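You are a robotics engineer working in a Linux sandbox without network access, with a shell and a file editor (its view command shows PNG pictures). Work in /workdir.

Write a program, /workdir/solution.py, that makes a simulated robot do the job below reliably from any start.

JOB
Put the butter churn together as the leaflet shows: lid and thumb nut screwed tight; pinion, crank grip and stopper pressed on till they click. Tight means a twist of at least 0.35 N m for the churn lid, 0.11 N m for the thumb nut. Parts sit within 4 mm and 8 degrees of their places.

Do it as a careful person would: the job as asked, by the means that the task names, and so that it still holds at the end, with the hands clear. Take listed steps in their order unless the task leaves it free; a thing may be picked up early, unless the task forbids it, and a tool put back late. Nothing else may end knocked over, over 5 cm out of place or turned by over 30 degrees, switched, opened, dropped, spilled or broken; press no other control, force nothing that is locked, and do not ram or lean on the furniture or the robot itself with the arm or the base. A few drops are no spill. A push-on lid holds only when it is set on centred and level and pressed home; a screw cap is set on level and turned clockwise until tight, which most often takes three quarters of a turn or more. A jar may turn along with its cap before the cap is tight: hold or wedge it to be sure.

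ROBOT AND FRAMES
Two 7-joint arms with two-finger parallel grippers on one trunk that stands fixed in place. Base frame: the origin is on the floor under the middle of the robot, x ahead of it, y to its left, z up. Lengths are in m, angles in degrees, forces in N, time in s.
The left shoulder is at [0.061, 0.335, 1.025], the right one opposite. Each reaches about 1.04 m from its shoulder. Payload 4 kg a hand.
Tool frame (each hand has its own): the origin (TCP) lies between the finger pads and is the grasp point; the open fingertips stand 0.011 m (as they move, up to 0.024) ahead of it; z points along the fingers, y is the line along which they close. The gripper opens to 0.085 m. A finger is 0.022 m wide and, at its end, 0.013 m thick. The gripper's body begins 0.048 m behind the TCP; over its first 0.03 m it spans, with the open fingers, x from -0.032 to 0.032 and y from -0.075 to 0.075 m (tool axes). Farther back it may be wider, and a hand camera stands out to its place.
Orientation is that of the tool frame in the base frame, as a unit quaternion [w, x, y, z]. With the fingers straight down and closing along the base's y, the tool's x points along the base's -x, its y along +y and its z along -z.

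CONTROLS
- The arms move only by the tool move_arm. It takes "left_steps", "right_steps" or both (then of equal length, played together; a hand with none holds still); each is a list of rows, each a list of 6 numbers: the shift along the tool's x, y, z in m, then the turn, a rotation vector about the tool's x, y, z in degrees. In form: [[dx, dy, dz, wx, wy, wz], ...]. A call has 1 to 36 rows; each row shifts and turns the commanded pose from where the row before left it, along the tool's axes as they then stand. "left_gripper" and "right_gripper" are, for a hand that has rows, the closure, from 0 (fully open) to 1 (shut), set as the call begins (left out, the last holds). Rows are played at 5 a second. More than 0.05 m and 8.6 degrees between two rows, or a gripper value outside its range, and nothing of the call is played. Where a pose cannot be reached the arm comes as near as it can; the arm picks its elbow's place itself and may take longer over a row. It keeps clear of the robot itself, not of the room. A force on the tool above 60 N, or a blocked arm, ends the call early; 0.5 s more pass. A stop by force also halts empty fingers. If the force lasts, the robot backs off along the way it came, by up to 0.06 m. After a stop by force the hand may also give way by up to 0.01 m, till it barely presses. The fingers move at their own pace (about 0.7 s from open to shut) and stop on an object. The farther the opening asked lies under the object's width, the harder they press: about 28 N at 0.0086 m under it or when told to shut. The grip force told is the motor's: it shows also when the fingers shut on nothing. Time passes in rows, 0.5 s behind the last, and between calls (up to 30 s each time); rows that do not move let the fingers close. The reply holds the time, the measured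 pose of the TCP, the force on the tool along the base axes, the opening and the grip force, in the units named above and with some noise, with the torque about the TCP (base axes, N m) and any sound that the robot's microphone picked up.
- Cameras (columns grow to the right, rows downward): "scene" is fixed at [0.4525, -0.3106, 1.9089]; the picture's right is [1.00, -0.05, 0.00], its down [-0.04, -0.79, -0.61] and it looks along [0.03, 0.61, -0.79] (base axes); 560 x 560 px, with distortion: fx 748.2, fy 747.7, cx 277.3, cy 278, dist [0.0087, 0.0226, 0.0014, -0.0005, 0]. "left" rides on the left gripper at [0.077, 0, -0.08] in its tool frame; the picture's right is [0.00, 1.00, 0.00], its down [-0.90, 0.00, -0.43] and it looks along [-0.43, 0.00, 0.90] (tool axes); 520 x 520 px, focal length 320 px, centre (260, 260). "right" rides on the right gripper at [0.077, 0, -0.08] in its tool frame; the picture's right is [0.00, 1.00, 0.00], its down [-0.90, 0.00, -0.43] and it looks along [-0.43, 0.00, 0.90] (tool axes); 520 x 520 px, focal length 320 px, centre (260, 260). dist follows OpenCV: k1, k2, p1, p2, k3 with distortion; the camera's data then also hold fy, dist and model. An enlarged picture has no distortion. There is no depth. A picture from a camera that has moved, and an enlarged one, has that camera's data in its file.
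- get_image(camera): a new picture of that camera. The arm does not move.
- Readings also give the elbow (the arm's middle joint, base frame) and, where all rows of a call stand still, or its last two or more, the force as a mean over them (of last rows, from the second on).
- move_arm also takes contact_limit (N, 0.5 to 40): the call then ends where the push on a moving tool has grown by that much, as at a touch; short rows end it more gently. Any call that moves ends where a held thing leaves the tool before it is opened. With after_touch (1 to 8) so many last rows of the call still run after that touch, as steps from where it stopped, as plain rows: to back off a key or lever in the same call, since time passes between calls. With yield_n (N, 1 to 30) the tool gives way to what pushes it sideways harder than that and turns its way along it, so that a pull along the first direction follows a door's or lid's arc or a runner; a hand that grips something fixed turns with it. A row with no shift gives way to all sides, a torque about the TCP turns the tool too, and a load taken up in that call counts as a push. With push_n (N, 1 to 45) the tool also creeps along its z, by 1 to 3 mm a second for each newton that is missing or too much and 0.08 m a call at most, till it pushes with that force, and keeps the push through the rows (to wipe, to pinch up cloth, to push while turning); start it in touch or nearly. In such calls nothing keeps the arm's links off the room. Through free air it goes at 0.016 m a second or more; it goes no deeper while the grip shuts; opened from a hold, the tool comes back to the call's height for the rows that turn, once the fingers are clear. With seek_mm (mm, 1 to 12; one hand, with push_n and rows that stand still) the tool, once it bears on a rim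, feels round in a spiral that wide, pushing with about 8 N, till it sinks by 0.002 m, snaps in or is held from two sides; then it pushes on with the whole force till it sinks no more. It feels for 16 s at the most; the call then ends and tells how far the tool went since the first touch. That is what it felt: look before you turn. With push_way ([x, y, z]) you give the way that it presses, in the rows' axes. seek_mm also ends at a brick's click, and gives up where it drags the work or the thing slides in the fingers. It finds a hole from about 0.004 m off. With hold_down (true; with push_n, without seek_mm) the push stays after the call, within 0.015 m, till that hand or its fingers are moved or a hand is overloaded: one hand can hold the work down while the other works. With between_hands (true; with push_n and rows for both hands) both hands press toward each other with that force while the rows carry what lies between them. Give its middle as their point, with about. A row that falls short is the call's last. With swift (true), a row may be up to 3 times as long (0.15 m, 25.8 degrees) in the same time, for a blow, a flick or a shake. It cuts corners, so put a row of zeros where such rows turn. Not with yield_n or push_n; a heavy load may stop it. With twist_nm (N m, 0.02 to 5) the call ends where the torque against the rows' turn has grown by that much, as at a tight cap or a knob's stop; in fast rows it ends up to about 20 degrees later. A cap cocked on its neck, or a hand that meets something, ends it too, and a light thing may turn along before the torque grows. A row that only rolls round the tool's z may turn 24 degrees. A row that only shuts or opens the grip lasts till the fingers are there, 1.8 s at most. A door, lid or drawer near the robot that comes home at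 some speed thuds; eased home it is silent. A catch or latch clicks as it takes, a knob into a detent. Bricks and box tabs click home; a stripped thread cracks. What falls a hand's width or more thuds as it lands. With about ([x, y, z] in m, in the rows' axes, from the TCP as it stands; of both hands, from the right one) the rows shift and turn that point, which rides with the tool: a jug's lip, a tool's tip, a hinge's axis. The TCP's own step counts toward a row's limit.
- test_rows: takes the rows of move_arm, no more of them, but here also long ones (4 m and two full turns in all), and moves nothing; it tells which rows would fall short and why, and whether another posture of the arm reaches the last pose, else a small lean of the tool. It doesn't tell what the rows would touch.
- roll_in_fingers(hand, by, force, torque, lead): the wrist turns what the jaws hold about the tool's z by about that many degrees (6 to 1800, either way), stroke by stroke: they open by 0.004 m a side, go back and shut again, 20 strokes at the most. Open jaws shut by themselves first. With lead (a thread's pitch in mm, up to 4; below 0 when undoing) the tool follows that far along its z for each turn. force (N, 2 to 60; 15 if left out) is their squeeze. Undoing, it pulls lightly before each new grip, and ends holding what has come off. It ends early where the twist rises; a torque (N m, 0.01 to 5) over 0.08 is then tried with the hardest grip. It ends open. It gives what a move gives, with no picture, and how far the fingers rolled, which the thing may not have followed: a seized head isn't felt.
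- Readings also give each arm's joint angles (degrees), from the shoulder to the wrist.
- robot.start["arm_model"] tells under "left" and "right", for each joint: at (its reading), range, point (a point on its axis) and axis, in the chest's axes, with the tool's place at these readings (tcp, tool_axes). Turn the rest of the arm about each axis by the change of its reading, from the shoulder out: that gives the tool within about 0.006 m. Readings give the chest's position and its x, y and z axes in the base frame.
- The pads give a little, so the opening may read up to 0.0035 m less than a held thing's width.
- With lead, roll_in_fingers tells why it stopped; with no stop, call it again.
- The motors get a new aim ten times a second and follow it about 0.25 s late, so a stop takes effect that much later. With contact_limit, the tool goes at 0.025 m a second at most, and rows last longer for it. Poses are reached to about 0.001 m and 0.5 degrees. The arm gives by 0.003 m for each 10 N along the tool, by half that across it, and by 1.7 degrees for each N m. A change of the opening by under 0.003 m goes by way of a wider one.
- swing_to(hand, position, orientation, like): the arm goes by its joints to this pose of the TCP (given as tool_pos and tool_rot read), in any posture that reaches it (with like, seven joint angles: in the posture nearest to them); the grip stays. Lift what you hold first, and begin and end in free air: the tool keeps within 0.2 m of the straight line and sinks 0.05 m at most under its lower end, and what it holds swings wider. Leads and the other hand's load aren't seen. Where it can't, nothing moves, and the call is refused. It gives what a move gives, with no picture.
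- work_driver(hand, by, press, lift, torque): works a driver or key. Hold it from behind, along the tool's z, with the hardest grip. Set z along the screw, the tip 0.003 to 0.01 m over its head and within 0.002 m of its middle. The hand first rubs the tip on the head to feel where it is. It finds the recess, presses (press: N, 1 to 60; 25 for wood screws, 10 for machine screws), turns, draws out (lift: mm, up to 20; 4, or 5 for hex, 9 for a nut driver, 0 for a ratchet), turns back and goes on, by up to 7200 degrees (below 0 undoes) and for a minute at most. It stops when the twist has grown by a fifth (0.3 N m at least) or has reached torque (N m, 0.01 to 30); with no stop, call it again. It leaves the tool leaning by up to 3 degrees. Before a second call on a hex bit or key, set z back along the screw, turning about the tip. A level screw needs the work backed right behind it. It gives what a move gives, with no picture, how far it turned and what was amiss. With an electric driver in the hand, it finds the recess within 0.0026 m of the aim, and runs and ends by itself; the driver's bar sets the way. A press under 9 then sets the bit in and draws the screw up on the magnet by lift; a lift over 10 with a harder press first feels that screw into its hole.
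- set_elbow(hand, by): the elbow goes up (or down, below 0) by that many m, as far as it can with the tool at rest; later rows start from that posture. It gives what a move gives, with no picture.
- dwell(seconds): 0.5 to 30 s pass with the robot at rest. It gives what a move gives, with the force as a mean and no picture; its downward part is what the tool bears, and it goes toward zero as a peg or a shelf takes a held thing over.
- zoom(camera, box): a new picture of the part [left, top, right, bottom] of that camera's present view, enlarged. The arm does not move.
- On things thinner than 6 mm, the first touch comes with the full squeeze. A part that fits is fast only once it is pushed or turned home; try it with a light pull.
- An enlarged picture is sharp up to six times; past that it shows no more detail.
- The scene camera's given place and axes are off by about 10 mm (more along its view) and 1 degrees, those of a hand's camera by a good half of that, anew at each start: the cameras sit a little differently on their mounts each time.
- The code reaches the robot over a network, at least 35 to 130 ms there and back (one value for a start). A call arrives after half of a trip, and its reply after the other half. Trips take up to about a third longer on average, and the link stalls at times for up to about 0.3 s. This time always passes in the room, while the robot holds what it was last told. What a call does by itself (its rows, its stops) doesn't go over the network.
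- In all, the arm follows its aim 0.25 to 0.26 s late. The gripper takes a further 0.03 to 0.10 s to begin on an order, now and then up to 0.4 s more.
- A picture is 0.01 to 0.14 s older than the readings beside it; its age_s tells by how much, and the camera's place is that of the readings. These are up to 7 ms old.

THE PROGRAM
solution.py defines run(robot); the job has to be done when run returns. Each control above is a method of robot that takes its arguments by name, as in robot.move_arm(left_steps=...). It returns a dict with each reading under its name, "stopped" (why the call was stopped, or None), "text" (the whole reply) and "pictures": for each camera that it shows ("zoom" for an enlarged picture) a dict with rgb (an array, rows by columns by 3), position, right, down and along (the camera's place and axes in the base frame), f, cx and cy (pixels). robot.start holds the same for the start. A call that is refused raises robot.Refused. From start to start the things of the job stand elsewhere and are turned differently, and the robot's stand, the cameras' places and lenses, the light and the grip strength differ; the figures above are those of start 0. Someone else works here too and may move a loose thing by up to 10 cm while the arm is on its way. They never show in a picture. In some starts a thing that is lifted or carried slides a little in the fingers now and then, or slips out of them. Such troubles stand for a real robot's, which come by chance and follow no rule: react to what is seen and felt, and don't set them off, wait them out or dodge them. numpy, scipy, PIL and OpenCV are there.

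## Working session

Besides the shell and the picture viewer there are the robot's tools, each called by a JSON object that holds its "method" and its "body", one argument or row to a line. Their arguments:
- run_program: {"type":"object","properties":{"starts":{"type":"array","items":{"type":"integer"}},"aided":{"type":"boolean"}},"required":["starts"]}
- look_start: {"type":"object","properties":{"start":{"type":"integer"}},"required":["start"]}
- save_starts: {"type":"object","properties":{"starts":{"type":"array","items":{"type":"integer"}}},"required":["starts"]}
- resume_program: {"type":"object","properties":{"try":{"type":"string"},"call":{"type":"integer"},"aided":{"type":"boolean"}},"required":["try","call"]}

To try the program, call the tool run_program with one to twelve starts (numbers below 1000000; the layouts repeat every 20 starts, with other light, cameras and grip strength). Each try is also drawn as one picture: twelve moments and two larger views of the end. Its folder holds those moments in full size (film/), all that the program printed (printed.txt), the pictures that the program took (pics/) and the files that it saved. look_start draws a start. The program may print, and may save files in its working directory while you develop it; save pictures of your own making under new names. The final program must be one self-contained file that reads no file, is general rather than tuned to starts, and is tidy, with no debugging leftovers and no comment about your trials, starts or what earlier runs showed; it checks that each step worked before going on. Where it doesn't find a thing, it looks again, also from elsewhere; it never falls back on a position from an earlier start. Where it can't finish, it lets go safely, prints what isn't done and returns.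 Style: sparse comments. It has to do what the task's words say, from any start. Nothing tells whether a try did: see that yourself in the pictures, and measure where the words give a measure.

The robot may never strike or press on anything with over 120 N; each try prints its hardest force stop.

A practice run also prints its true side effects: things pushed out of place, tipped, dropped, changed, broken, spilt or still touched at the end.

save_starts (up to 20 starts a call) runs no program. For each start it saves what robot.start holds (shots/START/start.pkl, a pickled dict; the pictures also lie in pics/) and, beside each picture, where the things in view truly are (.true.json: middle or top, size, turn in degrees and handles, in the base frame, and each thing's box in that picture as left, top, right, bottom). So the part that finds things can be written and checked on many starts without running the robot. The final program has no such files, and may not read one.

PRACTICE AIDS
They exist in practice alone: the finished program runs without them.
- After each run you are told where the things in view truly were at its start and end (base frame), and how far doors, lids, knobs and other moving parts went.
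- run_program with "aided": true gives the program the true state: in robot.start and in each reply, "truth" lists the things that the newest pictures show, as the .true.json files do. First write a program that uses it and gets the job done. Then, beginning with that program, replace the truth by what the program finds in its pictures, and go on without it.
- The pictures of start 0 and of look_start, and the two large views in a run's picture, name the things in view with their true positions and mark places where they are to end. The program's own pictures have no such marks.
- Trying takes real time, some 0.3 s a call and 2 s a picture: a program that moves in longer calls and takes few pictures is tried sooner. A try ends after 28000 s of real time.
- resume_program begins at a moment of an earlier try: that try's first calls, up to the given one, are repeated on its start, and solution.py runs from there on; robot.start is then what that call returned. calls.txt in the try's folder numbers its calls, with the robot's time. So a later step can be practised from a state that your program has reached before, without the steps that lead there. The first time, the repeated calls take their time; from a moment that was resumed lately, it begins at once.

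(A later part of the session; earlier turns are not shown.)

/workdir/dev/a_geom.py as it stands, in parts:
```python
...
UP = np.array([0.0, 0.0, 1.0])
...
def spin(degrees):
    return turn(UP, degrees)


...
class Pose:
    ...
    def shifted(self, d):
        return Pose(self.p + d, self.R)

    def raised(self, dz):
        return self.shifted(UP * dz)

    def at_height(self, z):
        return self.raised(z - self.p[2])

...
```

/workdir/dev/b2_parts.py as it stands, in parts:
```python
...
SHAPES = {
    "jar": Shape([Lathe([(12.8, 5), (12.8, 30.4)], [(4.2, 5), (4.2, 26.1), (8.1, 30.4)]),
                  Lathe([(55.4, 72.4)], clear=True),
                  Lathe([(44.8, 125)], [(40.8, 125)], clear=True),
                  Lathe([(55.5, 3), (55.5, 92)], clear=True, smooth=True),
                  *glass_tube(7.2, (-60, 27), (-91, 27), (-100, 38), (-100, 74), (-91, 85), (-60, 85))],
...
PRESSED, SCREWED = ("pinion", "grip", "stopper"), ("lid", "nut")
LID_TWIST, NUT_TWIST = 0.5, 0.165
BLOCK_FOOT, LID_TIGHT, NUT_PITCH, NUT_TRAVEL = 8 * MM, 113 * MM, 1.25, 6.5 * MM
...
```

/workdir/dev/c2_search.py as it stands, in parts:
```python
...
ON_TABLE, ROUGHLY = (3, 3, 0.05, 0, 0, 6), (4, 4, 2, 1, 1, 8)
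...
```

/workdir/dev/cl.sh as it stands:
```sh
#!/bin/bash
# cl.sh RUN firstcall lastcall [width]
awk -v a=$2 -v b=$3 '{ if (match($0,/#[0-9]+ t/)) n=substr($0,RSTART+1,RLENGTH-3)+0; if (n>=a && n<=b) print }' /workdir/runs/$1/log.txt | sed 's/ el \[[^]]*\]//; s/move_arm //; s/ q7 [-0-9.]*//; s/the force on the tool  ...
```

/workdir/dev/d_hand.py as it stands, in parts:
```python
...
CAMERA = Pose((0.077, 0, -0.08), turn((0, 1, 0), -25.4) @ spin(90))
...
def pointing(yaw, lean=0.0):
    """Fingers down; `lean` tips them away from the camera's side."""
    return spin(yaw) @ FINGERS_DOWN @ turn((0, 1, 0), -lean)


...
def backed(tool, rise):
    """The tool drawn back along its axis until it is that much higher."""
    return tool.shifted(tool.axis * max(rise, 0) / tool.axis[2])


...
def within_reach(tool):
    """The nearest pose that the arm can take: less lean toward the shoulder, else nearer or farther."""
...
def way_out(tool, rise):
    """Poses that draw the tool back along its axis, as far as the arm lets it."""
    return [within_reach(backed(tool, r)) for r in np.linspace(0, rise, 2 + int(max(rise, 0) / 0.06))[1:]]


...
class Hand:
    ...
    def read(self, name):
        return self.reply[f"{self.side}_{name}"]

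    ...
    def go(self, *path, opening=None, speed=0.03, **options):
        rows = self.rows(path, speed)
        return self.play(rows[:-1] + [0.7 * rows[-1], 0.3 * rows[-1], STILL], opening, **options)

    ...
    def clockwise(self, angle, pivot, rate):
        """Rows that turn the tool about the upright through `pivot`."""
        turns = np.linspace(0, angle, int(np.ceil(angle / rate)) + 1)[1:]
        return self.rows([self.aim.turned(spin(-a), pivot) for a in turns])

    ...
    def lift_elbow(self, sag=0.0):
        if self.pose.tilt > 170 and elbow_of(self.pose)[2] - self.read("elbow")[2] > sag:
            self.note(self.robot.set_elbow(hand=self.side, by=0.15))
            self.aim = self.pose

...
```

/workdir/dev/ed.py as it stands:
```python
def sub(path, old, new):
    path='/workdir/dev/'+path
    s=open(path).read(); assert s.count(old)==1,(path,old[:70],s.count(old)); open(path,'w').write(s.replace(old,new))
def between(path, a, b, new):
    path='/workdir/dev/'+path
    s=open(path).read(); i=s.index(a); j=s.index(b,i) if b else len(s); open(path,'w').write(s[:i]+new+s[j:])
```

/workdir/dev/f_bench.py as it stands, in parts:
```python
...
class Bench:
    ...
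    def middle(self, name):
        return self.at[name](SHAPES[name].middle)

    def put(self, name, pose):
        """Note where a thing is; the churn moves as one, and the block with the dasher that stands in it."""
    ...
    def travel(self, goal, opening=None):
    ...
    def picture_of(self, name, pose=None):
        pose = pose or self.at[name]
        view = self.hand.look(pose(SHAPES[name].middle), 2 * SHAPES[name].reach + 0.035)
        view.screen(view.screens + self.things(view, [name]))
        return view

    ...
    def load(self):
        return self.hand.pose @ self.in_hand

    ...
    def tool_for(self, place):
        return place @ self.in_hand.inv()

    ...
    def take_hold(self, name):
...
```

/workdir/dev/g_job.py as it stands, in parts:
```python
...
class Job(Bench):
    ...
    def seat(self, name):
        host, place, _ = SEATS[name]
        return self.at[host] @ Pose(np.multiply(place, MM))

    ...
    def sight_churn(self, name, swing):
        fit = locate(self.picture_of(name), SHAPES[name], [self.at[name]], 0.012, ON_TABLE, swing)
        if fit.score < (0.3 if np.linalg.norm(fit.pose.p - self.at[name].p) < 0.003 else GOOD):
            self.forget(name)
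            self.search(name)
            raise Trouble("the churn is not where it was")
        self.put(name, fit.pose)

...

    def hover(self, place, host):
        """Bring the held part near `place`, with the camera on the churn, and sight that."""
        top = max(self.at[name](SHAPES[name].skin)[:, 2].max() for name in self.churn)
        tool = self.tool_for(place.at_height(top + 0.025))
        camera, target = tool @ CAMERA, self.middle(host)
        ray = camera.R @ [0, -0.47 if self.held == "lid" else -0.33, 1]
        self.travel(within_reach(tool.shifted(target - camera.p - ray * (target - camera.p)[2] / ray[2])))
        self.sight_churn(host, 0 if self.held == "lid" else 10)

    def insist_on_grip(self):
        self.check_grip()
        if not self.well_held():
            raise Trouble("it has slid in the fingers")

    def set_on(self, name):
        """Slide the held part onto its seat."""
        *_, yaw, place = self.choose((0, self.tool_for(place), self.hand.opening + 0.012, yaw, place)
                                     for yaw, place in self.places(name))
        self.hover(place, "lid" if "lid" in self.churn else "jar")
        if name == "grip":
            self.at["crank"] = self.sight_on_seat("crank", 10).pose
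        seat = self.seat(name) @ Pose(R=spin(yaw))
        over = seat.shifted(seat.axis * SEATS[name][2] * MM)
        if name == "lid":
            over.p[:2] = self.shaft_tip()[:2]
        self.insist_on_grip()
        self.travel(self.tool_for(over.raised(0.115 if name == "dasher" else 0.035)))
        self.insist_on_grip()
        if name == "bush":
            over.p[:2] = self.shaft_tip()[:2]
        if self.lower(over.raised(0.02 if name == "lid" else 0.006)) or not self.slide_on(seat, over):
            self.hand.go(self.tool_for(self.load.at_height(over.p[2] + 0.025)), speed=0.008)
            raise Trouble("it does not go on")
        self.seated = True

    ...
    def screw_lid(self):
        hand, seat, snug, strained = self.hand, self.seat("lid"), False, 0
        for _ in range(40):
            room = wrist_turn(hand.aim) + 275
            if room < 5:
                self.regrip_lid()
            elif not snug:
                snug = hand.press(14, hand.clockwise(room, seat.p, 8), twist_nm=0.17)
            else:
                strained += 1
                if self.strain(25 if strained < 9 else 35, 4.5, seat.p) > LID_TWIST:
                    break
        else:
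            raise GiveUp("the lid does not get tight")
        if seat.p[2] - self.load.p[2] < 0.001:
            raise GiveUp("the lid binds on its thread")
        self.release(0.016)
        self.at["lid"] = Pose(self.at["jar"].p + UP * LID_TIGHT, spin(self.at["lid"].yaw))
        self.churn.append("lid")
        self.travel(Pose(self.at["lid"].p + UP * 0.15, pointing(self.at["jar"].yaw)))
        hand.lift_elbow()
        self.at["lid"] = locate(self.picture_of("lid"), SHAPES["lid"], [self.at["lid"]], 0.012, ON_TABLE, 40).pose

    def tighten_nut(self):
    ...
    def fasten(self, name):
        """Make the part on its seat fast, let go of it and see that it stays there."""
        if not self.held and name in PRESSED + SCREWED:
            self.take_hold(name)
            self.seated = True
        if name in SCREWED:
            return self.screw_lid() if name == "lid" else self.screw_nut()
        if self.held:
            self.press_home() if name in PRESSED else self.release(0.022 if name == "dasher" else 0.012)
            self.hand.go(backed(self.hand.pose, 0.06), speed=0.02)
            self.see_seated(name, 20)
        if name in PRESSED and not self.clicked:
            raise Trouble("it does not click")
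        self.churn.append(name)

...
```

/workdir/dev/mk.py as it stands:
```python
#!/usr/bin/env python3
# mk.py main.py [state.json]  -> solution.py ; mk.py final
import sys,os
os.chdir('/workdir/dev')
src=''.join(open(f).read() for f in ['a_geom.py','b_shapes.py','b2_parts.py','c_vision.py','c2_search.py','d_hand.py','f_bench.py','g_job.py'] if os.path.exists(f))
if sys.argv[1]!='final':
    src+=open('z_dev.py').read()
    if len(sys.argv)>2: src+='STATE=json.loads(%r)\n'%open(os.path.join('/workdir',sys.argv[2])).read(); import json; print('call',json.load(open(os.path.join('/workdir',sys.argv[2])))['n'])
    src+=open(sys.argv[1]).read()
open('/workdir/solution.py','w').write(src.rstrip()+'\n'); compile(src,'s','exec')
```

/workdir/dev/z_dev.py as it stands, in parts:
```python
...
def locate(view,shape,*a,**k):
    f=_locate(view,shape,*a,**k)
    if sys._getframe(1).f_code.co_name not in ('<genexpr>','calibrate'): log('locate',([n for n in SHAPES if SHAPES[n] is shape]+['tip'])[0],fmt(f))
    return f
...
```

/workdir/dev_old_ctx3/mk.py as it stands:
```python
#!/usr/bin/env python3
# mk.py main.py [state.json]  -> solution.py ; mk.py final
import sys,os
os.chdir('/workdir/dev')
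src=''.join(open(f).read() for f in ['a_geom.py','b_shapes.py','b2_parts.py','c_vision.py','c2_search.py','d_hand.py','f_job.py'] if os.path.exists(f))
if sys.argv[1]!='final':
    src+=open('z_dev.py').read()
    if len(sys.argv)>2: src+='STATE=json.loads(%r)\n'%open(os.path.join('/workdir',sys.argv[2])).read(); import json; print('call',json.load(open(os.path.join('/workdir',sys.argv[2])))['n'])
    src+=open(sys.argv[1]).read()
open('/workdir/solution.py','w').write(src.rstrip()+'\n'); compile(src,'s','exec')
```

```bash
cd /workdir && python3 - <<'E'
exec(open('/workdir/dev/ed.py').read())
sub('g_job.py','''        self.at["lid"] = Pose(self.at["jar"].p + UP * LID_TIGHT, spin(self.at["lid"].yaw))
        self.churn.append("lid")
        self.travel(Pose(self.at["lid"].p + UP * 0.15, pointing(self.at["jar"].yaw)))
        hand.lift_elbow()
        self.at["lid"] = locate(self.picture_of("lid"), SHAPES["lid"], [self.at["lid"]], 0.012, ON_TABLE, 40).pose
''','''        self.put("jar", Pose(self.at["lid"].p, self.at["jar"].R).at_height(self.table))
        self.at["lid"] = self.at["jar"].raised(LID_TIGHT)
        self.churn.append("lid")
        self.travel(Pose(self.at["lid"].p + UP * 0.15, pointing(self.at["jar"].yaw)))
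        hand.lift_elbow()
        self.sight_churn("lid", 40)
''')
sub('g_job.py','''        hand, seat, snug, strained = self.hand, self.seat("lid"), False, 0''','''        hand, snug, strained = self.hand, False, 0''')
sub('g_job.py','hand.clockwise(room, seat.p, 8)','hand.clockwise(room, self.load.p, 8)')
sub('g_job.py','35, 4.5, seat.p) > LID_TWIST','35, 4.5, self.load.p) > LID_TWIST')
sub('g_job.py','if seat.p[2] - self.load.p[2] < 0.001:','if self.seat("lid").p[2] - self.load.p[2] < 0.001:')
between('g_job.py','    def hover(self','    def insist_on_grip','''    def hover(self, place, target):
        """Bring the held part near `place`, but so that it does not hide `target` from the camera."""
        top = max(self.at[name](SHAPES[name].skin)[:, 2].max() for name in self.churn)
        tool = self.tool_for(place.at_height(top + 0.025))
        camera = tool @ CAMERA
        ray = camera.R @ [0, -0.47 if self.held == "lid" else -0.33, 1]
        self.travel(within_reach(tool.shifted(target - camera.p - ray * (target - camera.p)[2] / ray[2])))

''')
sub('g_job.py','''        self.hover(place, "lid" if "lid" in self.churn else "jar")
        if name == "grip":
''','''        host = "lid" if "lid" in self.churn else "jar"
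        self.hover(place, self.middle(host))
        self.sight_churn(host, 0 if name == "lid" else 10)
        if name == "grip":
            self.hover(place, self.seat(name).p)
''')
sub('g_job.py','''        if not self.held and name in PRESSED + SCREWED:
            self.take_hold(name)''','''        if not self.held and (name in SCREWED or name in PRESSED and not self.clicked):
            self.take_hold(name)''')
sub('g_job.py','self.hand.go(backed(self.hand.pose, 0.06), speed=0.02)','self.hand.go(*way_out(self.hand.pose, 0.06), speed=0.02)')
E
python3 dev/mk.py e0.py; dev/cl.sh 035_start64 222 262 170 | grep -v "^ *#.*{[0-9]*} .* w [0-9.]*$"
```

```text
 locate gear Fit(620.7,524.4,892.9 yaw -38.0 tilt 0.1) s=0.88
 TRUTH churn jar [0.562, 0.543, 0.802] -19.0 tilt 0 [0.74, 0.865]
 TRUTH drive gear [0.621, 0.523, 0.906] 17.0 tilt 0 [0.894, 0.918]
> pick crank
 #224 t330.2 {23, gripper: 0.576} (555.5,276.0,826.0 yaw -176.6 tilt 0.4) F [0.2, 0.6, -0.5] Tz 0.0 w 0.036
 locate crank Fit(531.1,272.8,739.9 yaw 3.0 tilt 0.1) s=0.65
 locate crank Fit(530.8,272.8,739.3 yaw 3.0 tilt 0.0) s=0.62
 AT crank (530.8,272.8,739.3 yaw 3.0 tilt 0.0) mid [0.5608 0.2744 0.7553]
 TRUTH churn crank [0.561, 0.274, 0.756] 3.0 tilt 0 [0.74, 0.772]
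 #226 t332.8 {3, cl: 6} (555.3,273.7,805.0 yaw -177.1 tilt 0.3) F [-0.1, 0.1, 1.0] Tz 0.04 w 0.036
 #227 t335.4 {10, cl: 6} (556.4,274.0,765.3 yaw -177.1 tilt 0.3) F [0.1, 0.1, -0.5] Tz -0.02 w 0.036
 #228 t336.7 {1, gripper: 1.0} (556.6,274.0,766.3 yaw -177.1 tilt 0.2) F [0.7, -0.1, 0.7] Tz 0.01 w 0.0136
 grip crank s=0.68 skew 0.2 (24.4,0.2,-26.8 yaw -179.9 tilt 0.2) True
> set_on crank
 #231 t340.6 {20} (547.8,387.0,836.6 yaw 174.0 tilt 0.4) F [-0.6, 0.6, -0.5] Tz -0.01 w 0.0001 stopped in row 8 : the held thing left the tool; the commanded pose is now 
! set_on Lost('it left the fingers')
> find crank
 > search crank
  #232 t347.0 {29, gripper: 0.0} (572.8,378.7,1048.3 yaw -14.4 tilt 0.1) F [0.3, 0.4, 0.0] Tz -0.02 w 0.0851
  locate crank Fit(446.4,328.2,739.3 yaw 45.7 tilt 0.0) s=0.61
  locate crank Fit(456.5,347.0,750.4 yaw 46.6 tilt 89.5) s=0.40
  locate crank Fit(483.0,357.2,750.6 yaw -134.9 tilt 90.7) s=0.32
  locate crank Fit(484.0,358.1,750.6 yaw -136.4 tilt 90.4) s=0.28
  locate crank Fit(442.1,332.3,750.0 yaw 46.2 tilt 89.9) s=0.35
  locate crank Fit(478.2,369.6,750.6 yaw -134.4 tilt 89.6) s=0.34
  locate crank Fit(464.4,338.0,750.7 yaw 47.0 tilt 90.3) s=0.35
  locate crank Fit(465.7,339.4,750.6 yaw 47.4 tilt 90.3) s=0.36
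  locate crank Fit(483.8,375.5,750.2 yaw -134.1 tilt 89.9) s=0.36
  locate crank Fit(841.8,444.6,739.3 yaw 121.7 tilt 0.0) s=0.32
  locate crank Fit(832.3,437.3,750.2 yaw 122.1 tilt 89.9) s=0.30
  locate crank Fit(905.3,438.0,750.0 yaw -165.4 tilt 91.1) s=0.34
  locate crank Fit(815.5,489.4,750.4 yaw -58.4 tilt 90.4) s=0.20
  locate crank Fit(839.3,433.1,749.7 yaw 14.2 tilt 88.9) s=0.28
  locate crank Fit(800.0,467.9,750.2 yaw -57.8 tilt 90.0) s=0.29
  locate crank Fit(848.5,423.2,750.4 yaw 14.8 tilt 90.9) s=0.31
  locate crank Fit(846.9,438.5,750.1 yaw 124.4 tilt 90.3) s=0.22
  locate crank Fit(896.9,447.4,749.9 yaw -166.1 tilt 88.9) s=0.31
  locate crank Fit(446.4,328.2,739.3 yaw 45.6 tilt 0.0) s=0.59
  locate crank Fit(446.9,337.9,750.4 yaw 45.5 tilt 90.0) s=0.34
  locate crank Fit(477.8,352.1,750.0 yaw -134.3 tilt 90.4) s=0.37
  locate crank Fit(478.3,352.5,750.1 yaw -134.5 tilt 90.4) s=0.35
  locate crank Fit(442.2,332.4,750.1 yaw 46.3 tilt 89.8) s=0.36
  locate crank Fit(469.3,360.3,750.2 yaw -134.3 tilt 89.3) s=0.42
  locate crank Fit(457.7,331.1,750.7 yaw 46.6 tilt 90.2) s=0.28
  locate crank Fit(457.0,331.4,750.6 yaw 45.2 tilt 90.1) s=0.29
  locate crank Fit(469.3,360.3,750.2 yaw -134.3 tilt 89.3) s=0.42
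  scan crank:0.61@467,350,t0#235 crank:0.59@467,350,t0#237
  AT crank (446.4,328.2,739.3 yaw 45.7 tilt 0.0) mid [0.4673 0.3497 0.7553]
  TRUTH churn crank [0.468, 0.349, 0.756] 46.0 tilt 0 [0.74, 0.772]
 < search [] 
> pick crank
 #238 t360.4 {27, gripper: 0.576} (464.2,347.4,825.5 yaw -134.5 tilt 0.2) F [0.1, -0.3, 0.7] Tz -0.01 w 0.0361
 locate crank Fit(446.4,327.6,739.5 yaw 45.9 tilt 0.8) s=0.66
 locate crank Fit(446.4,327.8,739.3 yaw 46.0 tilt 0.0) s=0.61
 locate crank Fit(457.3,346.1,750.3 yaw 50.2 tilt 90.1) s=0.32
 locate crank Fit(492.9,365.1,750.5 yaw -134.1 tilt 90.3) s=0.33
 locate crank Fit(478.2,351.4,750.2 yaw -127.2 tilt 90.1) s=0.29
 locate crank Fit(459.0,348.0,750.7 yaw 45.0 tilt 90.2) s=0.32
 locate crank Fit(466.9,356.0,749.7 yaw -131.6 tilt 89.9) s=0.38
 locate crank Fit(457.7,329.3,750.5 yaw 45.4 tilt 90.2) s=0.36
 locate crank Fit(458.7,329.8,750.5 yaw 50.0 tilt 89.6) s=0.29
 locate crank Fit(475.4,365.1,750.1 yaw -135.6 tilt 90.1) s=0.37
 AT crank (446.4,327.8,739.3 yaw 46.0 tilt 0.0) mid [0.4673 0.3493 0.7553]
 TRUTH churn crank [0.468, 0.349, 0.756] 46.0 tilt 0 [0.74, 0.772]
 #240 t365.0 {3, cl: 6} (464.4,345.6,804.8 yaw -134.5 tilt 0.3) F [0.0, -0.2, -0.1] Tz -0.03 w 0.0361
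 #241 t367.7 {10, cl: 6} (463.6,346.3,765.2 yaw -134.0 tilt 0.3) F [-0.4, -0.4, 0.1] Tz -0.02 w 0.0361
 #242 t368.9 {1, gripper: 1.0} (464.0,345.9,765.4 yaw -134.1 tilt 0.3) F [0.9, 0.3, 3.0] Tz -0.01 w 0.014
 grip crank s=0.62 skew 0.3 (25.1,-0.0,-26.2 yaw -179.9 tilt 0.3) True
! pick Lost('the fingers are empty')
> find crank
 > search crank
  #244 t371.5 {3} (462.8,346.4,795.7 yaw -134.1 tilt 0.3) F [-0.1, -0.2, 0.4] Tz -0.05 w 0.0002 stopped in row 2 : the held thing left the tool; the commanded pose is now
  TRUTH churn crank [0.447, 0.347, 0.756] 80.0 tilt 0 [0.74, 0.772]
 ! search Lost('it left the fingers')
! find Lost('it left the fingers')
> find crank
 > search crank
  #246 t377.6 {21, gripper: 0.0} (484.7,344.2,1050.2 yaw -17.7 tilt 0.2) F [-1.1, -0.5, 0.4] Tz 0.0 w 0.0852
  locate crank Fit(441.5,318.8,739.3 yaw 80.0 tilt 0.0) s=0.59
  locate crank Fit(420.0,299.0,750.5 yaw 134.3 tilt 91.1) s=0.37
  locate crank Fit(430.4,288.8,750.6 yaw 134.6 tilt 90.6) s=0.37
  locate crank Fit(453.9,356.5,750.5 yaw -100.7 tilt 90.8) s=0.29
  locate crank Fit(400.7,335.9,749.9 yaw -45.3 tilt 89.2) s=0.39
  locate crank Fit(378.8,340.7,750.5 yaw -44.8 tilt 90.5) s=0.41
  locate crank Fit(378.7,340.9,750.6 yaw -45.0 tilt 90.5) s=0.41
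  locate crank Fit(448.8,318.7,750.8 yaw 83.2 tilt 90.0) s=0.25
  locate crank Fit(444.0,291.7,749.9 yaw 134.3 tilt 88.8) s=0.40
  locate crank Fit(780.5,545.6,739.3 yaw -57.7 tilt 0.0) s=0.31
  locate crank Fit(798.7,490.0,749.8 yaw 121.5 tilt 89.6) s=0.31
  locate crank Fit(830.0,560.5,749.7 yaw -140.0 tilt 89.7) s=0.28
  locate crank Fit(771.8,556.7,750.3 yaw -59.7 tilt 90.4) s=0.27
  locate crank Fit(710.2,550.1,749.9 yaw 40.9 tilt 90.0) s=0.27
  locate crank Fit(769.6,537.3,749.8 yaw -58.1 tilt 89.6) s=0.32
  locate crank Fit(770.0,540.8,750.0 yaw -43.2 tilt 89.7) s=0.21
  locate crank Fit(805.3,500.9,750.2 yaw 121.2 tilt 90.5) s=0.27
  locate crank Fit(816.4,569.7,750.6 yaw -140.7 tilt 89.8) s=0.28
  locate crank Fit(441.5,318.8,739.3 yaw 80.0 tilt 0.0) s=0.58
  locate crank Fit(439.0,342.0,750.5 yaw 81.6 tilt 89.9) s=0.31
  locate crank Fit(515.3,387.3,750.3 yaw -152.1 tilt 90.0) s=0.12
  locate crank Fit(455.7,377.6,750.1 yaw -96.8 tilt 90.0) s=0.28
  locate crank Fit(398.0,410.3,750.5 yaw -11.0 tilt 89.9) s=0.13
  locate crank Fit(443.6,379.6,750.8 yaw -96.5 tilt 90.1) s=0.27
  locate crank Fit(427.0,320.4,750.3 yaw 46.7 tilt 90.1) s=0.20
  locate crank Fit(450.5,338.4,750.7 yaw 81.7 tilt 90.2) s=0.29
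  locate crank Fit(515.5,375.0,750.3 yaw 157.3 tilt 90.1) s=0.12
  locate crank Fit(305.0,314.1,739.3 yaw -45.7 tilt 0.0) s=0.28
  locate crank Fit(297.7,220.7,749.9 yaw 60.5 tilt 90.3) s=0.26
  locate crank Fit(329.8,256.8,750.3 yaw 151.5 tilt 90.1) s=0.22
  locate crank Fit(303.6,328.0,750.7 yaw -45.0 tilt 90.8) s=0.37
  locate crank Fit(301.4,330.6,750.8 yaw -45.5 tilt 90.6) s=0.33
  locate crank Fit(286.4,298.7,750.3 yaw -56.7 tilt 90.2) s=0.23
  locate crank Fit(277.7,294.4,750.4 yaw -46.7 tilt 89.9) s=0.21
  locate crank Fit(346.7,285.0,750.6 yaw 135.2 tilt 90.9) s=0.38
  locate crank Fit(342.9,288.5,750.7 yaw 134.9 tilt 90.8) s=0.38
  scan crank:0.59@447,348,t0#248 crank:0.32@799,520,t90#249 crank:0.58@447,348,t0#250
  AT crank (441.5,318.8,739.3 yaw 80.0 tilt 0.0) mid [0.4467 0.3484 0.7553]
  TRUTH churn crank [0.447, 0.347, 0.756] 80.0 tilt 0 [0.74, 0.772]
 < search [] 
> pick crank
 #252 t392.4 {17, gripper: 0.576} (447.4,344.0,824.3 yaw -99.9 tilt 0.0) F [-0.4, -0.4, 0.2] Tz -0.02 w 0.0356
 locate crank Fit(441.4,319.0,740.0 yaw 80.2 tilt 0.4) s=0.66
 locate crank Fit(441.2,318.7,739.3 yaw 80.2 tilt 0.0) s=0.62
 locate crank Fit(440.7,343.9,750.5 yaw 84.7 tilt 90.2) s=0.32
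 locate crank Fit(451.7,348.9,750.7 yaw -132.6 tilt 89.9) s=0.22
 locate crank Fit(457.3,368.8,751.1 yaw -99.8 tilt 90.3) s=0.32
 locate crank Fit(387.7,313.9,750.3 yaw 38.3 tilt 90.0) s=0.19
 locate crank Fit(442.9,358.2,750.9 yaw -101.3 tilt 90.3) s=0.34
 locate crank Fit(387.0,348.8,750.2 yaw -44.5 tilt 90.1) s=0.24
 locate crank Fit(452.3,340.8,750.8 yaw 85.2 tilt 89.8) s=0.30
 locate crank Fit(451.7,388.7,750.7 yaw 178.9 tilt 90.3) s=0.19
 AT crank (441.2,318.7,739.3 yaw 80.2 tilt 0.0) mid [0.4463 0.3482 0.7553]
 TRUTH churn crank [0.447, 0.347, 0.756] 80.0 tilt 0 [0.74, 0.772]
 #254 t397.7 {3, cl: 6} (446.4,344.0,804.9 yaw -99.9 tilt 0.0) F [-0.8, 0.6, 0.2] Tz 0.02 w 0.0356
 #255 t400.3 {10, cl: 6} (444.8,343.4,765.4 yaw -99.9 tilt 0.0) F [0.4, 0.3, 0.0] Tz 0.01 w 0.0356
 #256 t401.6 {1, gripper: 1.0} (444.9,343.4,765.4 yaw -99.9 tilt 0.0) F [-0.1, -0.5, 0.3] Tz -0.02 w 0.0138
 grip crank s=0.71 skew 0.1 (24.9,0.3,-25.8 yaw -179.9 tilt 0.1) True
> set_on crank
 locate lid Fit(585.8,535.5,852.3 yaw -19.4 tilt 0.0) s=0.67
 grip crank s=0.74 skew 0.1 (25.0,0.3,-25.9 yaw -179.9 tilt 0.1) True
```

```bash
cd /workdir; rm -rf runs/03*/pics
```

```text
(no output)
```

{"method": "run_program", "body": {
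  "starts": [71,72,73,74,75,76,77],
  "aided": true
}}

```text
start 71: the program ran to its end; ended at 633 s after 295 calls; force stops 0; side effects: none; picture: runs/036_start71/film.png
truly, at the start (base frame, m): churn jar middle [0.579, 0.514, 0.802], turned -38.0 degrees; churn dasher middle [0.437, 0.593, 0.829], turned 42.0 degrees; shaft bush middle [0.459, 0.49, 0.75], turned 18.0 degrees; drive gear middle [0.32, 0.637, 0.752], turned 66.0 degrees; churn crank middle [0.465, 0.374, 0.756], turned -42.0 degrees; churn lid middle [0.707, 0.355, 0.782], turned 3.0 degrees; pinion gear middle [0.307, 0.545, 0.75], turned 66.0 degrees; thumb nut middle [0.621, 0.277, 0.751], turned 54.0 degrees; crank grip middle [0.589, 0.205, 0.762], turned 70.0 degrees; stopper middle [0.372, 0.57, 0.754], turned 41.0 degrees; dasher block middle [0.437, 0.593, 0.754], turned 42.0 degrees; churn leaflet middle [0.743, 0.652, 0.873], turned -56.0 degrees
truly, at the end (base frame, m): churn jar middle [0.581, 0.515, 0.802], turned -44.0 degrees; churn dasher middle [0.601, 0.497, 0.828], turned 24.0 degrees; shaft bush middle [0.601, 0.497, 0.883], turned -25.0 degrees; drive gear middle [0.626, 0.472, 0.906], turned 29.0 degrees; churn crank middle [0.649, 0.451, 0.934], turned -45.0 degrees; churn lid middle [0.601, 0.496, 0.896], turned -43.0 degrees; pinion gear middle [0.601, 0.497, 0.904], turned 39.0 degrees; thumb nut middle [0.627, 0.472, 0.942], turned -38.0 degrees; crank grip middle [0.671, 0.429, 0.951], turned 87.0 degrees; stopper middle [0.576, 0.52, 0.885], turned -2.0 degrees; dasher block middle [0.437, 0.593, 0.754], turned 42.0 degrees
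The churn is put together.
crank@179:L the fingers are empty; crank@180:L it left the fingers

start 72: the program ran to its end; ended at 612 s after 314 calls; force stops 0; side effects: none; picture: runs/036_start72/film.png
truly, at the start (base frame, m): churn jar middle [0.483, 0.508, 0.802], turned -36.0 degrees; churn dasher middle [0.451, 0.698, 0.829], turned 68.0 degrees; shaft bush middle [0.349, 0.447, 0.75], turned 69.0 degrees; drive gear middle [0.242, 0.561, 0.752], turned 51.0 degrees; churn crank middle [0.562, 0.341, 0.756], turned -55.0 degrees; churn lid middle [0.698, 0.417, 0.782], turned -35.0 degrees; pinion gear middle [0.309, 0.531, 0.75], turned 9.0 degrees; thumb nut middle [0.642, 0.264, 0.751], turned 31.0 degrees; crank grip middle [0.636, 0.187, 0.762], turned 42.0 degrees; stopper middle [0.369, 0.611, 0.754], turned 44.0 degrees; dasher block middle [0.451, 0.698, 0.754], turned 68.0 degrees
truly, at the end (base frame, m): churn jar middle [0.485, 0.508, 0.802], turned -38.0 degrees; churn dasher middle [0.506, 0.492, 0.828], turned 44.0 degrees; shaft bush middle [0.506, 0.492, 0.883], turned 60.0 degrees; drive gear middle [0.534, 0.47, 0.906], turned 9.0 degrees; churn crank middle [0.558, 0.451, 0.934], turned -39.0 degrees; churn lid middle [0.506, 0.492, 0.896], turned -37.0 degrees; pinion gear middle [0.506, 0.492, 0.904], turned -7.0 degrees; thumb nut middle [0.534, 0.47, 0.942], turned -40.0 degrees; crank grip middle [0.582, 0.432, 0.951], turned 64.0 degrees; stopper middle [0.479, 0.513, 0.885], turned 7.0 degrees
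The churn is put together.
nut@226:T it has slid in the fingers

start 73: the program ran to its end; ended at 689 s after 327 calls; force stops 0; side effects: none; picture: runs/036_start73/film.png
truly, at the start (base frame, m): churn jar middle [0.535, 0.504, 0.802], turned -31.0 degrees; churn dasher middle [0.431, 0.663, 0.829], turned 17.0 degrees; shaft bush middle [0.362, 0.416, 0.75], turned 52.0 degrees; drive gear middle [0.361, 0.601, 0.752], turned 43.0 degrees; churn crank middle [0.446, 0.369, 0.756], turned -50.0 degrees; churn lid middle [0.68, 0.384, 0.782], turned -36.0 degrees; pinion gear middle [0.329, 0.521, 0.75], turned 37.0 degrees; thumb nut middle [0.603, 0.23, 0.751], turned 82.0 degrees; crank grip middle [0.783, 0.247, 0.762], turned 18.0 degrees; stopper middle [0.305, 0.657, 0.754], turned 62.0 degrees; dasher block middle [0.431, 0.663, 0.754], turned 17.0 degrees
truly, at the end (base frame, m): churn jar middle [0.534, 0.504, 0.802], turned -34.0 degrees; churn dasher middle [0.556, 0.489, 0.828], turned -14.0 degrees; shaft bush middle [0.557, 0.489, 0.883], turned 36.0 degrees; drive gear middle [0.586, 0.47, 0.906], turned -22.0 degrees; churn crank middle [0.61, 0.451, 0.934], turned -37.0 degrees; churn lid middle [0.557, 0.489, 0.896], turned -33.0 degrees; pinion gear middle [0.556, 0.489, 0.904], turned -7.0 degrees; thumb nut middle [0.587, 0.47, 0.942], turned -20.0 degrees; crank grip middle [0.635, 0.433, 0.951], turned 43.0 degrees; stopper middle [0.528, 0.508, 0.885], turned 19.0 degrees; dasher block middle [0.431, 0.662, 0.754], turned 17.0 degrees
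The churn is put together.
gear@157:L it left the fingers; crank@196:L it left the fingers

start 74: the program ran to its end; ended at 565 s after 266 calls; force stops 0; side effects: none; picture: runs/036_start74/film.png
truly, at the start (base frame, m): churn jar middle [0.538, 0.544, 0.802], turned -23.0 degrees; churn dasher middle [0.403, 0.639, 0.829], turned 50.0 degrees; shaft bush middle [0.389, 0.528, 0.75], turned 39.0 degrees; drive gear middle [0.281, 0.589, 0.752], turned 37.0 degrees; churn crank middle [0.481, 0.319, 0.756], turned -32.0 degrees; churn lid middle [0.691, 0.356, 0.782], turned -23.0 degrees; pinion gear middle [0.432, 0.481, 0.75], turned 23.0 degrees; thumb nut middle [0.562, 0.294, 0.751], turned 55.0 degrees; crank grip middle [0.78, 0.287, 0.762], turned 18.0 degrees; stopper middle [0.285, 0.668, 0.754], turned 50.0 degrees; dasher block middle [0.403, 0.639, 0.754], turned 50.0 degrees
truly, at the end (base frame, m): churn jar middle [0.543, 0.544, 0.802], turned -24.0 degrees; churn dasher middle [0.567, 0.533, 0.828], turned 36.0 degrees; shaft bush middle [0.567, 0.533, 0.883], turned 40.0 degrees; drive gear middle [0.601, 0.52, 0.906], turned 10.0 degrees; churn crank middle [0.629, 0.509, 0.934], turned -21.0 degrees; churn lid middle [0.567, 0.533, 0.896], turned -21.0 degrees; pinion gear middle [0.567, 0.533, 0.904], turned 24.0 degrees; thumb nut middle [0.601, 0.52, 0.942], turned -45.0 degrees; crank grip middle [0.658, 0.498, 0.951], turned 36.0 degrees; stopper middle [0.536, 0.545, 0.885], turned 9.0 degrees; dasher block middle [0.403, 0.638, 0.754], turned 50.0 degrees
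The churn is put together.

start 75: the program ran to its end; ended at 690 s after 316 calls; force stops 0; side effects: none; picture: runs/036_start75/film.png
truly, at the start (base frame, m): churn jar middle [0.52, 0.503, 0.802], turned -17.0 degrees; churn dasher middle [0.458, 0.659, 0.829], turned 42.0 degrees; shaft bush middle [0.344, 0.557, 0.75], turned 47.0 degrees; drive gear middle [0.372, 0.627, 0.752], turned 52.0 degrees; churn crank middle [0.616, 0.344, 0.756], turned -54.0 degrees; churn lid middle [0.753, 0.417, 0.782], turned 10.0 degrees; pinion gear middle [0.334, 0.457, 0.75], turned 41.0 degrees; thumb nut middle [0.614, 0.239, 0.751], turned 51.0 degrees; crank grip middle [0.739, 0.22, 0.762], turned 27.0 degrees; stopper middle [0.329, 0.685, 0.754], turned 81.0 degrees; dasher block middle [0.458, 0.659, 0.754], turned 42.0 degrees; churn leaflet middle [0.666, 0.772, 0.873], turned -44.0 degrees
truly, at the end (base frame, m): churn jar middle [0.522, 0.502, 0.802], turned -21.0 degrees; churn dasher middle [0.547, 0.493, 0.828], turned 20.0 degrees; shaft bush middle [0.547, 0.493, 0.883], turned 49.0 degrees; drive gear middle [0.581, 0.481, 0.906], turned 29.0 degrees; churn crank middle [0.61, 0.472, 0.934], turned -20.0 degrees; churn lid middle [0.547, 0.493, 0.896], turned -18.0 degrees; pinion gear middle [0.547, 0.493, 0.904], turned 59.0 degrees; thumb nut middle [0.581, 0.482, 0.942], turned -54.0 degrees; crank grip middle [0.639, 0.461, 0.951], turned 50.0 degrees; stopper middle [0.515, 0.503, 0.885], turned 55.0 degrees; dasher block middle [0.458, 0.658, 0.754], turned 42.0 degrees
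The churn is put together.
dasher@66:T it did not stay on its seat

start 76: the program ran to its end; ended at 710 s after 337 calls; force stops 0; side effects: none; picture: runs/036_start76/film.png
truly, at the start (base frame, m): churn jar middle [0.513, 0.526, 0.802], turned -60.0 degrees; churn dasher middle [0.402, 0.619, 0.829], turned 49.0 degrees; shaft bush middle [0.422, 0.459, 0.75], turned 71.0 degrees; drive gear middle [0.283, 0.602, 0.752], turned 24.0 degrees; churn crank middle [0.511, 0.282, 0.756], turned -34.0 degrees; churn lid middle [0.668, 0.368, 0.782], turned -56.0 degrees; pinion gear middle [0.379, 0.423, 0.75], turned 39.0 degrees; thumb nut middle [0.664, 0.237, 0.751], turned 66.0 degrees; crank grip middle [0.638, 0.162, 0.762], turned 82.0 degrees; stopper middle [0.36, 0.702, 0.754], turned 63.0 degrees; dasher block middle [0.402, 0.619, 0.754], turned 49.0 degrees; churn leaflet middle [0.753, 0.753, 0.873], turned -51.0 degrees
truly, at the end (base frame, m): churn jar middle [0.539, 0.529, 0.802], turned -79.0 degrees; churn dasher middle [0.544, 0.503, 0.828], turned 10.0 degrees; shaft bush middle [0.544, 0.503, 0.883], turned 34.0 degrees; drive gear middle [0.554, 0.468, 0.906], turned -28.0 degrees; churn crank middle [0.551, 0.438, 0.934], turned -95.0 degrees; churn lid middle [0.544, 0.503, 0.896], turned -75.0 degrees; pinion gear middle [0.544, 0.503, 0.904], turned 1.0 degrees; thumb nut middle [0.553, 0.468, 0.942], turned -40.0 degrees; crank grip middle [0.548, 0.407, 0.951], turned 120.0 degrees; stopper middle [0.535, 0.535, 0.885], turned -21.0 degrees; dasher block middle [0.402, 0.619, 0.754], turned 49.0 degrees
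The churn is put together.

start 77: the program ran to its end; ended at 641 s after 285 calls; force stops 0; side effects: none; picture: runs/036_start77/film.png
truly, at the start (base frame, m): churn jar middle [0.579, 0.514, 0.802], turned -51.0 degrees; churn dasher middle [0.457, 0.612, 0.829], turned 77.0 degrees; shaft bush middle [0.388, 0.464, 0.75], turned 43.0 degrees; drive gear middle [0.292, 0.626, 0.752], turned 31.0 degrees; churn crank middle [0.444, 0.4, 0.756], turned -39.0 degrees; churn lid middle [0.682, 0.381, 0.782], turned -36.0 degrees; pinion gear middle [0.36, 0.656, 0.75], turned 61.0 degrees; thumb nut middle [0.659, 0.268, 0.751], turned 62.0 degrees; crank grip middle [0.701, 0.159, 0.762], turned 50.0 degrees; stopper middle [0.396, 0.722, 0.754], turned 50.0 degrees; dasher block middle [0.457, 0.612, 0.754], turned 77.0 degrees
truly, at the end (base frame, m): churn jar middle [0.594, 0.517, 0.802], turned -69.0 degrees; churn dasher middle [0.603, 0.492, 0.828], turned 40.0 degrees; shaft bush middle [0.603, 0.492, 0.883], turned 16.0 degrees; drive gear middle [0.617, 0.46, 0.906], turned -33.0 degrees; churn crank middle [0.627, 0.431, 0.934], turned -71.0 degrees; churn lid middle [0.604, 0.493, 0.896], turned -68.0 degrees; pinion gear middle [0.603, 0.492, 0.904], turned 4.0 degrees; thumb nut middle [0.617, 0.459, 0.942], turned -55.0 degrees; crank grip middle [0.637, 0.402, 0.951], turned 79.0 degrees; stopper middle [0.591, 0.524, 0.885], turned -30.0 degrees; dasher block middle [0.457, 0.612, 0.754], turned 77.0 degrees
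The churn is put together.
```

```bash
cd /workdir && n=$(grep -n "> square_crank" runs/036_start76/log.txt | cut -d: -f1); sed -n "$((n-8)),$((n+62))p" runs/036_start76/log.txt | sed 's/ el \[[^]]*\]//; s/move_arm //; s/steps: //' | cut -c1-170; echo; dev/cl.sh 036_start75 54 76 170 | grep -v "locate.*s=0.[0-3]"
```

```text
 #235 t523.3 {4, push_n: 10.0} (550.5,471.7,968.3 yaw -159.5 tilt 0.4) F [0.4, 2.0, 10.2] Tz 0.15 w 0.0274 q7 -4.4
 #236 t525.0 {5, push_n: 1.0} (550.4,471.2,968.4 yaw -159.9 tilt 0.4) F [1.7, 1.4, 0.7] Tz -0.02 w 0.0274 q7 -4.2
 #237 t526.0 {1, gripper: 0.536} (548.6,470.4,967.3 yaw -159.8 tilt 0.6) F [0.0, -0.1, -0.1] Tz -0.01 w 0.0392 q7 -4.1
 #238 t527.3 {3} (548.5,470.1,982.4 yaw -159.8 tilt 0.6) F [-0.3, -0.3, -0.6] Tz -0.03 w 0.0392 q7 -4.1
 #239 t528.3 {2} (548.4,470.1,982.0 yaw -159.8 tilt 0.6) F [0.3, 0.3, 0.3] Tz 0.01 w 0.0392 q7 -4.1
 #240 t534.3 {27, gripper: 0.0} (570.9,470.2,1039.4 yaw -4.5 tilt 0.5) F [-0.1, 0.9, 0.2] Tz 0.02 w 0.0854 q7 -146.2
 locate lid Fit(540.4,506.0,853.7 yaw -71.3 tilt 0.0) s=0.72
 locate nut Fit(552.1,471.3,932.4 yaw -96.9 tilt 0.1) s=0.82
 > square_crank
  locate crank Fit(549.4,470.5,919.7 yaw -118.0 tilt 1.5) s=0.11
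  #244 t540.4 {21, gripper: 0.176} (547.2,412.0,1010.6 yaw -96.0 tilt 0.5) F [-0.3, -0.4, 0.1] Tz 0.0 w 0.0703 q7 -68.7
  #245 t543.4 {12, contact_limit: 6} (547.6,411.7,960.6 yaw -96.0 tilt 0.5) F [0.4, 0.2, 0.0] Tz 0.0 w 0.0703 q7 -68.0
  #246 t544.6 {1, gripper: 0.529} (547.6,411.7,960.7 yaw -96.0 tilt 0.5) F [1.3, -0.1, 0.7] Tz 0.02 w 0.0407 q7 -68.0
  #247 t545.6 {1, gripper: 0.765} (547.6,411.7,960.7 yaw -96.0 tilt 0.5) F [0.1, 1.1, 0.1] Tz -0.03 w 0.0205 q7 -68.0
  #248 t546.6 {1, gripper: 0.882} (547.6,411.7,960.7 yaw -96.0 tilt 0.5) F [-0.5, 0.0, -0.2] Tz -0.02 w 0.0102 q7 -68.0
  #249 t548.0 {1, gripper: 0.294} (547.6,411.7,960.7 yaw -96.0 tilt 0.5) F [0.1, -0.1, 0.1] Tz 0.0 w 0.06 q7 -68.0
  #250 t549.3 {3} (548.3,411.9,975.4 yaw -96.0 tilt 0.5) F [0.1, -0.5, -0.3] Tz 0.0 w 0.06 q7 -68.2
  #251 t550.3 {2} (548.2,411.9,975.1 yaw -96.0 tilt 0.5) F [-0.2, -0.4, -0.1] Tz 0.0 w 0.06 q7 -68.2
  #252 t555.1 {21, gripper: 0.0} (572.6,469.4,1039.3 yaw -4.8 tilt 0.3) F [-1.0, 0.2, -0.7] Tz -0.01 w 0.0855 q7 -145.4
  locate lid Fit(540.2,505.9,853.7 yaw -71.4 tilt 0.0) s=0.72
  locate crank Fit(552.4,471.0,919.8 yaw -157.3 tilt 1.4) s=0.59
  #255 t562.2 {27, gripper: 0.176} (510.0,429.8,1011.4 yaw -135.2 tilt 0.3) F [-0.1, 0.8, 0.1] Tz 0.02 w 0.0701 q7 -29.2
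  #256 t565.4 {13, contact_limit: 6} (508.4,428.6,960.2 yaw -135.2 tilt 0.4) F [0.1, -0.4, 0.1] Tz 0.03 w 0.0701 q7 -28.9
  #257 t566.6 {1, gripper: 0.529} (508.4,428.6,960.4 yaw -135.7 tilt 0.3) F [0.5, 0.8, -0.2] Tz -0.01 w 0.04 q7 -28.4
  #258 t567.8 {1, gripper: 0.765} (508.4,428.6,960.4 yaw -135.7 tilt 0.4) F [-0.7, 1.0, 0.0] Tz 0.03 w 0.0199 q7 -28.4
  #259 t568.8 {1, gripper: 0.882} (508.4,428.6,960.4 yaw -135.7 tilt 0.4) F [-1.2, -0.2, 0.2] Tz 0.02 w 0.0098 q7 -28.4
  #260 t570.0 {1, gripper: 0.294} (508.4,428.5,960.4 yaw -135.7 tilt 0.3) F [0.6, -0.4, -0.2] Tz 0.02 w 0.06 q7 -28.4
  #261 t571.3 {3} (508.4,429.8,975.3 yaw -135.7 tilt 0.2) F [0.0, -0.1, -0.6] Tz -0.01 w 0.06 q7 -28.4
  #262 t577.3 {27, gripper: 0.0} (570.8,469.5,1039.1 yaw -4.7 tilt 0.1) F [0.5, 0.2, 0.3] Tz 0.0 w 0.0852 q7 -145.6
  locate lid Fit(540.2,506.0,853.7 yaw -71.3 tilt 0.0) s=0.72
  locate crank Fit(552.2,471.4,919.8 yaw -136.7 tilt 1.4) s=0.69
  #265 t583.5 {23, gripper: 0.176} (527.4,417.6,1009.6 yaw -114.9 tilt 0.1) F [0.1, -0.8, -0.6] Tz 0.0 w 0.0699 q7 -49.7
  #266 t586.5 {12, contact_limit: 6} (527.5,416.3,959.4 yaw -114.9 tilt 0.3) F [0.0, 0.1, -1.3] Tz 0.0 w 0.0699 q7 -49.2
  #267 t587.7 {1, gripper: 0.529} (527.5,416.4,959.5 yaw -114.9 tilt 0.3) F [-0.1, 0.5, 0.0] Tz 0.0 w 0.0401 q7 -49.2
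  #268 t588.7 {1, gripper: 0.765} (527.5,416.4,959.5 yaw -114.7 tilt 0.3) F [0.2, 0.0, 0.1] Tz 0.01 w 0.02 q7 -49.2
  #269 t589.7 {1, gripper: 0.882} (527.5,416.3,959.5 yaw -114.9 tilt 0.3) F [-0.3, 0.1, 0.0] Tz -0.01 w 0.0104 q7 -49.2
  #270 t590.9 {1, gripper: 0.294} (527.5,416.3,959.5 yaw -114.9 tilt 0.3) F [0.0, 0.5, 0.5] Tz -0.01 w 0.0605 q7 -49.2
  #271 t592.1 {3} (527.1,416.1,975.1 yaw -114.9 tilt 0.3) F [-0.3, 0.4, 0.0] Tz 0.03 w 0.0605 q7 -49.4
  #272 t597.3 {23, gripper: 0.0} (571.5,471.1,1039.6 yaw -4.6 tilt 0.2) F [0.2, -0.1, 0.3] Tz -0.02 w 0.0852 q7 -145.0
  locate lid Fit(540.2,506.0,853.7 yaw -71.5 tilt 0.0) s=0.72
  locate crank Fit(552.5,471.3,919.8 yaw -115.3 tilt 1.4) s=0.68
  #275 t603.0 {21, gripper: 0.176} (546.6,412.3,1009.4 yaw -93.2 tilt 0.1) F [0.0, 0.1, -0.7] Tz 0.0 w 0.0705 q7 -69.8
  #276 t604.1 {2} (546.7,412.3,1009.3 yaw -93.2 tilt 0.1) F [-0.5, 0.0, -0.7] Tz 0.02 w 0.0705 q7 -69.8
  #277 t607.1 {12, contact_limit: 6} (549.7,412.2,959.0 yaw -93.2 tilt 0.1) F [0.2, -0.1, -0.6] Tz 0.01 w 0.0705 q7 -69.0
  #278 t608.1 {1, gripper: 0.529} (549.7,412.3,959.0 yaw -93.2 tilt 0.1) F [0.3, -0.1, 0.8] Tz 0.03 w 0.0402 q7 -69.0
  #279 t609.1 {1, gripper: 0.765} (549.7,412.3,959.0 yaw -93.2 tilt 0.1) F [0.8, -0.2, -0.5] Tz 0.0 w 0.0205 q7 -69.0
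  #280 t610.1 {1, gripper: 0.882} (549.7,412.3,959.0 yaw -93.2 tilt 0.1) F [0.1, -1.4, 0.0] Tz 0.0 w 0.0103 q7 -69.0
  #281 t611.3 {1, gripper: 0.294} (549.7,412.3,959.0 yaw -93.2 tilt 0.1) F [0.3, -0.8, -0.4] Tz 0.03 w 0.0599 q7 -69.0
  #282 t612.5 {3} (549.0,412.1,972.8 yaw -93.2 tilt 0.1) F [0.0, 0.1, -0.9] Tz -0.03 w 0.0599 q7 -69.3
  #283 t613.5 {2} (549.0,412.1,972.8 yaw -93.2 tilt 0.1) F [0.1, -0.9, -0.6] Tz -0.02 w 0.0599 q7 -69.3
  #284 t618.3 {21, gripper: 0.0} (570.9,469.9,1041.7 yaw -4.6 tilt 0.3) F [-0.8, -0.5, -0.3] Tz 0.01 w 0.0853 q7 -144.9
  locate lid Fit(540.3,506.0,853.7 yaw -71.4 tilt 0.0) s=0.72
 TRUTH churn jar [0.534, 0.532, 0.802] -75.0 tilt 0 [0.74, 0.865]
 TRUTH churn crank [0.55, 0.441, 0.934] -93.0 tilt 2 [0.916, 0.951]
 TRUTH thumb nut [0.552, 0.472, 0.942] -37.0 tilt 0 [0.931, 0.953]
> pick grip
 #286 t623.0 {18, gripper: 0.435} (637.2,162.8,852.0 yaw -59.7 tilt 0.1) F [0.3, -0.2, 0.3] Tz 0.02 w 0.0481 q7 -125.3
 #287 t624.1 {2} (637.3,162.8,852.2 yaw -59.7 tilt 0.0) F [0.0, 0.1, 0.0] Tz 0.01 w 0.0481 q7 -125.3
 locate grip Fit(638.2,161.8,739.9 yaw 0.2 tilt 0.7) s=0.73
 locate grip Fit(638.3,161.9,740.7 yaw 0.6 tilt 0.0) s=0.68
 AT grip (638.3,161.9,740.7 yaw 0.6 tilt 0.0) mid [0.6383 0.1619 0.7627]
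 TRUTH crank grip [0.638, 0.162, 0.762] 82.0 tilt 0 [0.74, 0.784]
 #289 t626.2 {3, contact_limit: 6} (638.5,161.5,827.9 yaw -59.7 tilt 0.1) F [-0.3, 0.0, -0.3] Tz 0.02 w 0.0481 q7 -124.9
 #290 t628.8 {10, contact_limit: 6} (639.1,161.3,786.9 yaw -59.7 tilt 0.1) F [-1.1, -0.1, -0.2] Tz 0.0 w 0.0481 q7 -124.2
 #291 t630.0 {1, gripper: 1.0} (639.0,161.4,786.8 yaw -59.7 tilt 0.1) F [-0.5, 0.4, -0.1] Tz 0.01 w 0.0256 q7 -124.2
 #292 t631.6 {5} (638.9,161.2,817.5 yaw -59.7 tilt 0.1) F [0.4, -0.1, 0.1] Tz -0.04 w 0.0256 q7 -124.7
 grip grip s=0.67 skew 0.3 (-2.2,0.1,-45.7 yaw 60.3 tilt 0.3) True
> set_on grip
 #294 t636.6 {21} (579.6,473.6,1024.3 yaw -35.7 tilt 1.4) F [0.4, 0.6, -0.5] Tz 0.01 w 0.0256 q7 -117.0
 locate lid Fit(540.4,506.2,853.7 yaw -71.2 tilt 0.0) s=0.74
 #296 t639.4 {9} (570.7,384.3,1022.9 yaw -35.7 tilt 1.4) F [-0.4, -0.2, -0.5] Tz -0.02 w 0.0256 q7 -126.6

 #55 t91.2 {15} (583.5,481.8,1044.4 yaw -19.1 tilt 1.3) F [0.1, 0.0, -0.5] Tz 0.03 w 0.0074
 locate jar Fit(543.8,494.0,740.7 yaw -16.9 tilt 0.0) s=0.60
 grip dasher s=0.54 skew 1.0 (2.4,0.0,-155.5 yaw 42.1 tilt 1.0) True
 #58 t93.2 {5} (543.9,493.1,1041.1 yaw -19.2 tilt 1.0) F [-0.8, 1.0, -1.2] Tz -0.02 w 0.0074
 grip dasher s=0.58 skew 1.0 (2.5,0.0,-155.6 yaw 42.1 tilt 1.0) True
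 #60 t98.7 {24, cl: 6} (544.0,495.5,934.2 yaw -19.2 tilt 1.0) F [0.0, 0.2, -0.2] Tz -0.04 w 0.0074
 > slide_on (543.8,494.0,747.2 yaw 23.1 tilt 0.0) (543.8,494.0,771.2 yaw 23.1 tilt 0.0)
  #61 t101.0 {9, cl: 6} (544.3,493.9,902.9 yaw -19.2 tilt 0.9) F [1.2, 0.2, 1.0] Tz 0.0 w 0.0074
  #62 t102.6 {5, push_n: 7.0} (544.4,494.1,902.9 yaw -19.2 tilt 0.9) F [1.2, 0.5, 6.8] Tz -0.02 w 0.0074
 < slide_on True 
> fasten dasher
 #63 t104.2 {5, push_n: 1.0} (544.1,494.2,902.9 yaw -19.2 tilt 1.0) F [-0.2, 1.0, -0.2] Tz 0.03 w 0.0074
 #64 t105.2 {1, gripper: 0.654} (544.2,494.2,903.0 yaw -19.2 tilt 1.0) F [0.7, 0.2, 0.8] Tz -0.01 w 0.0291
 #65 t106.9 {6} (544.8,493.6,963.1 yaw -19.2 tilt 1.0) F [0.4, -0.6, -0.4] Tz 0.0 w 0.0291
 TRUTH churn jar [0.52, 0.503, 0.802] -17.0 tilt 0 [0.74, 0.865]
 TRUTH churn dasher [0.548, 0.498, 0.828] 24.0 tilt 3 [0.745, 0.911]
! fasten Trouble('it did not stay on its seat')
> find dasher
 #67 t109.3 {7, gripper: 0.0} (563.5,493.8,1040.5 yaw -1.9 tilt 0.2) F [0.6, 0.1, -0.6] Tz 0.0 w 0.0851
 locate dasher Fit(547.8,494.5,747.2 yaw 23.8 tilt 1.1) s=0.58
 > search dasher
  #69 t111.2 {4, gripper: 0.0} (567.8,494.5,1050.0 yaw -1.9 tilt 0.3) F [-1.0, 0.7, -0.5] Tz 0.0 w 0.0851
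  scan
  #74 t139.6 {29, gripper: 0.0} (620.5,400.5,1061.6 yaw -134.8 tilt 0.0) F [1.2, 0.2, 0.5] Tz 0.01 w 0.0851
  locate dasher Fit(484.3,659.7,748.8 yaw 34.5 tilt 3.2) s=0.48
  scan
```

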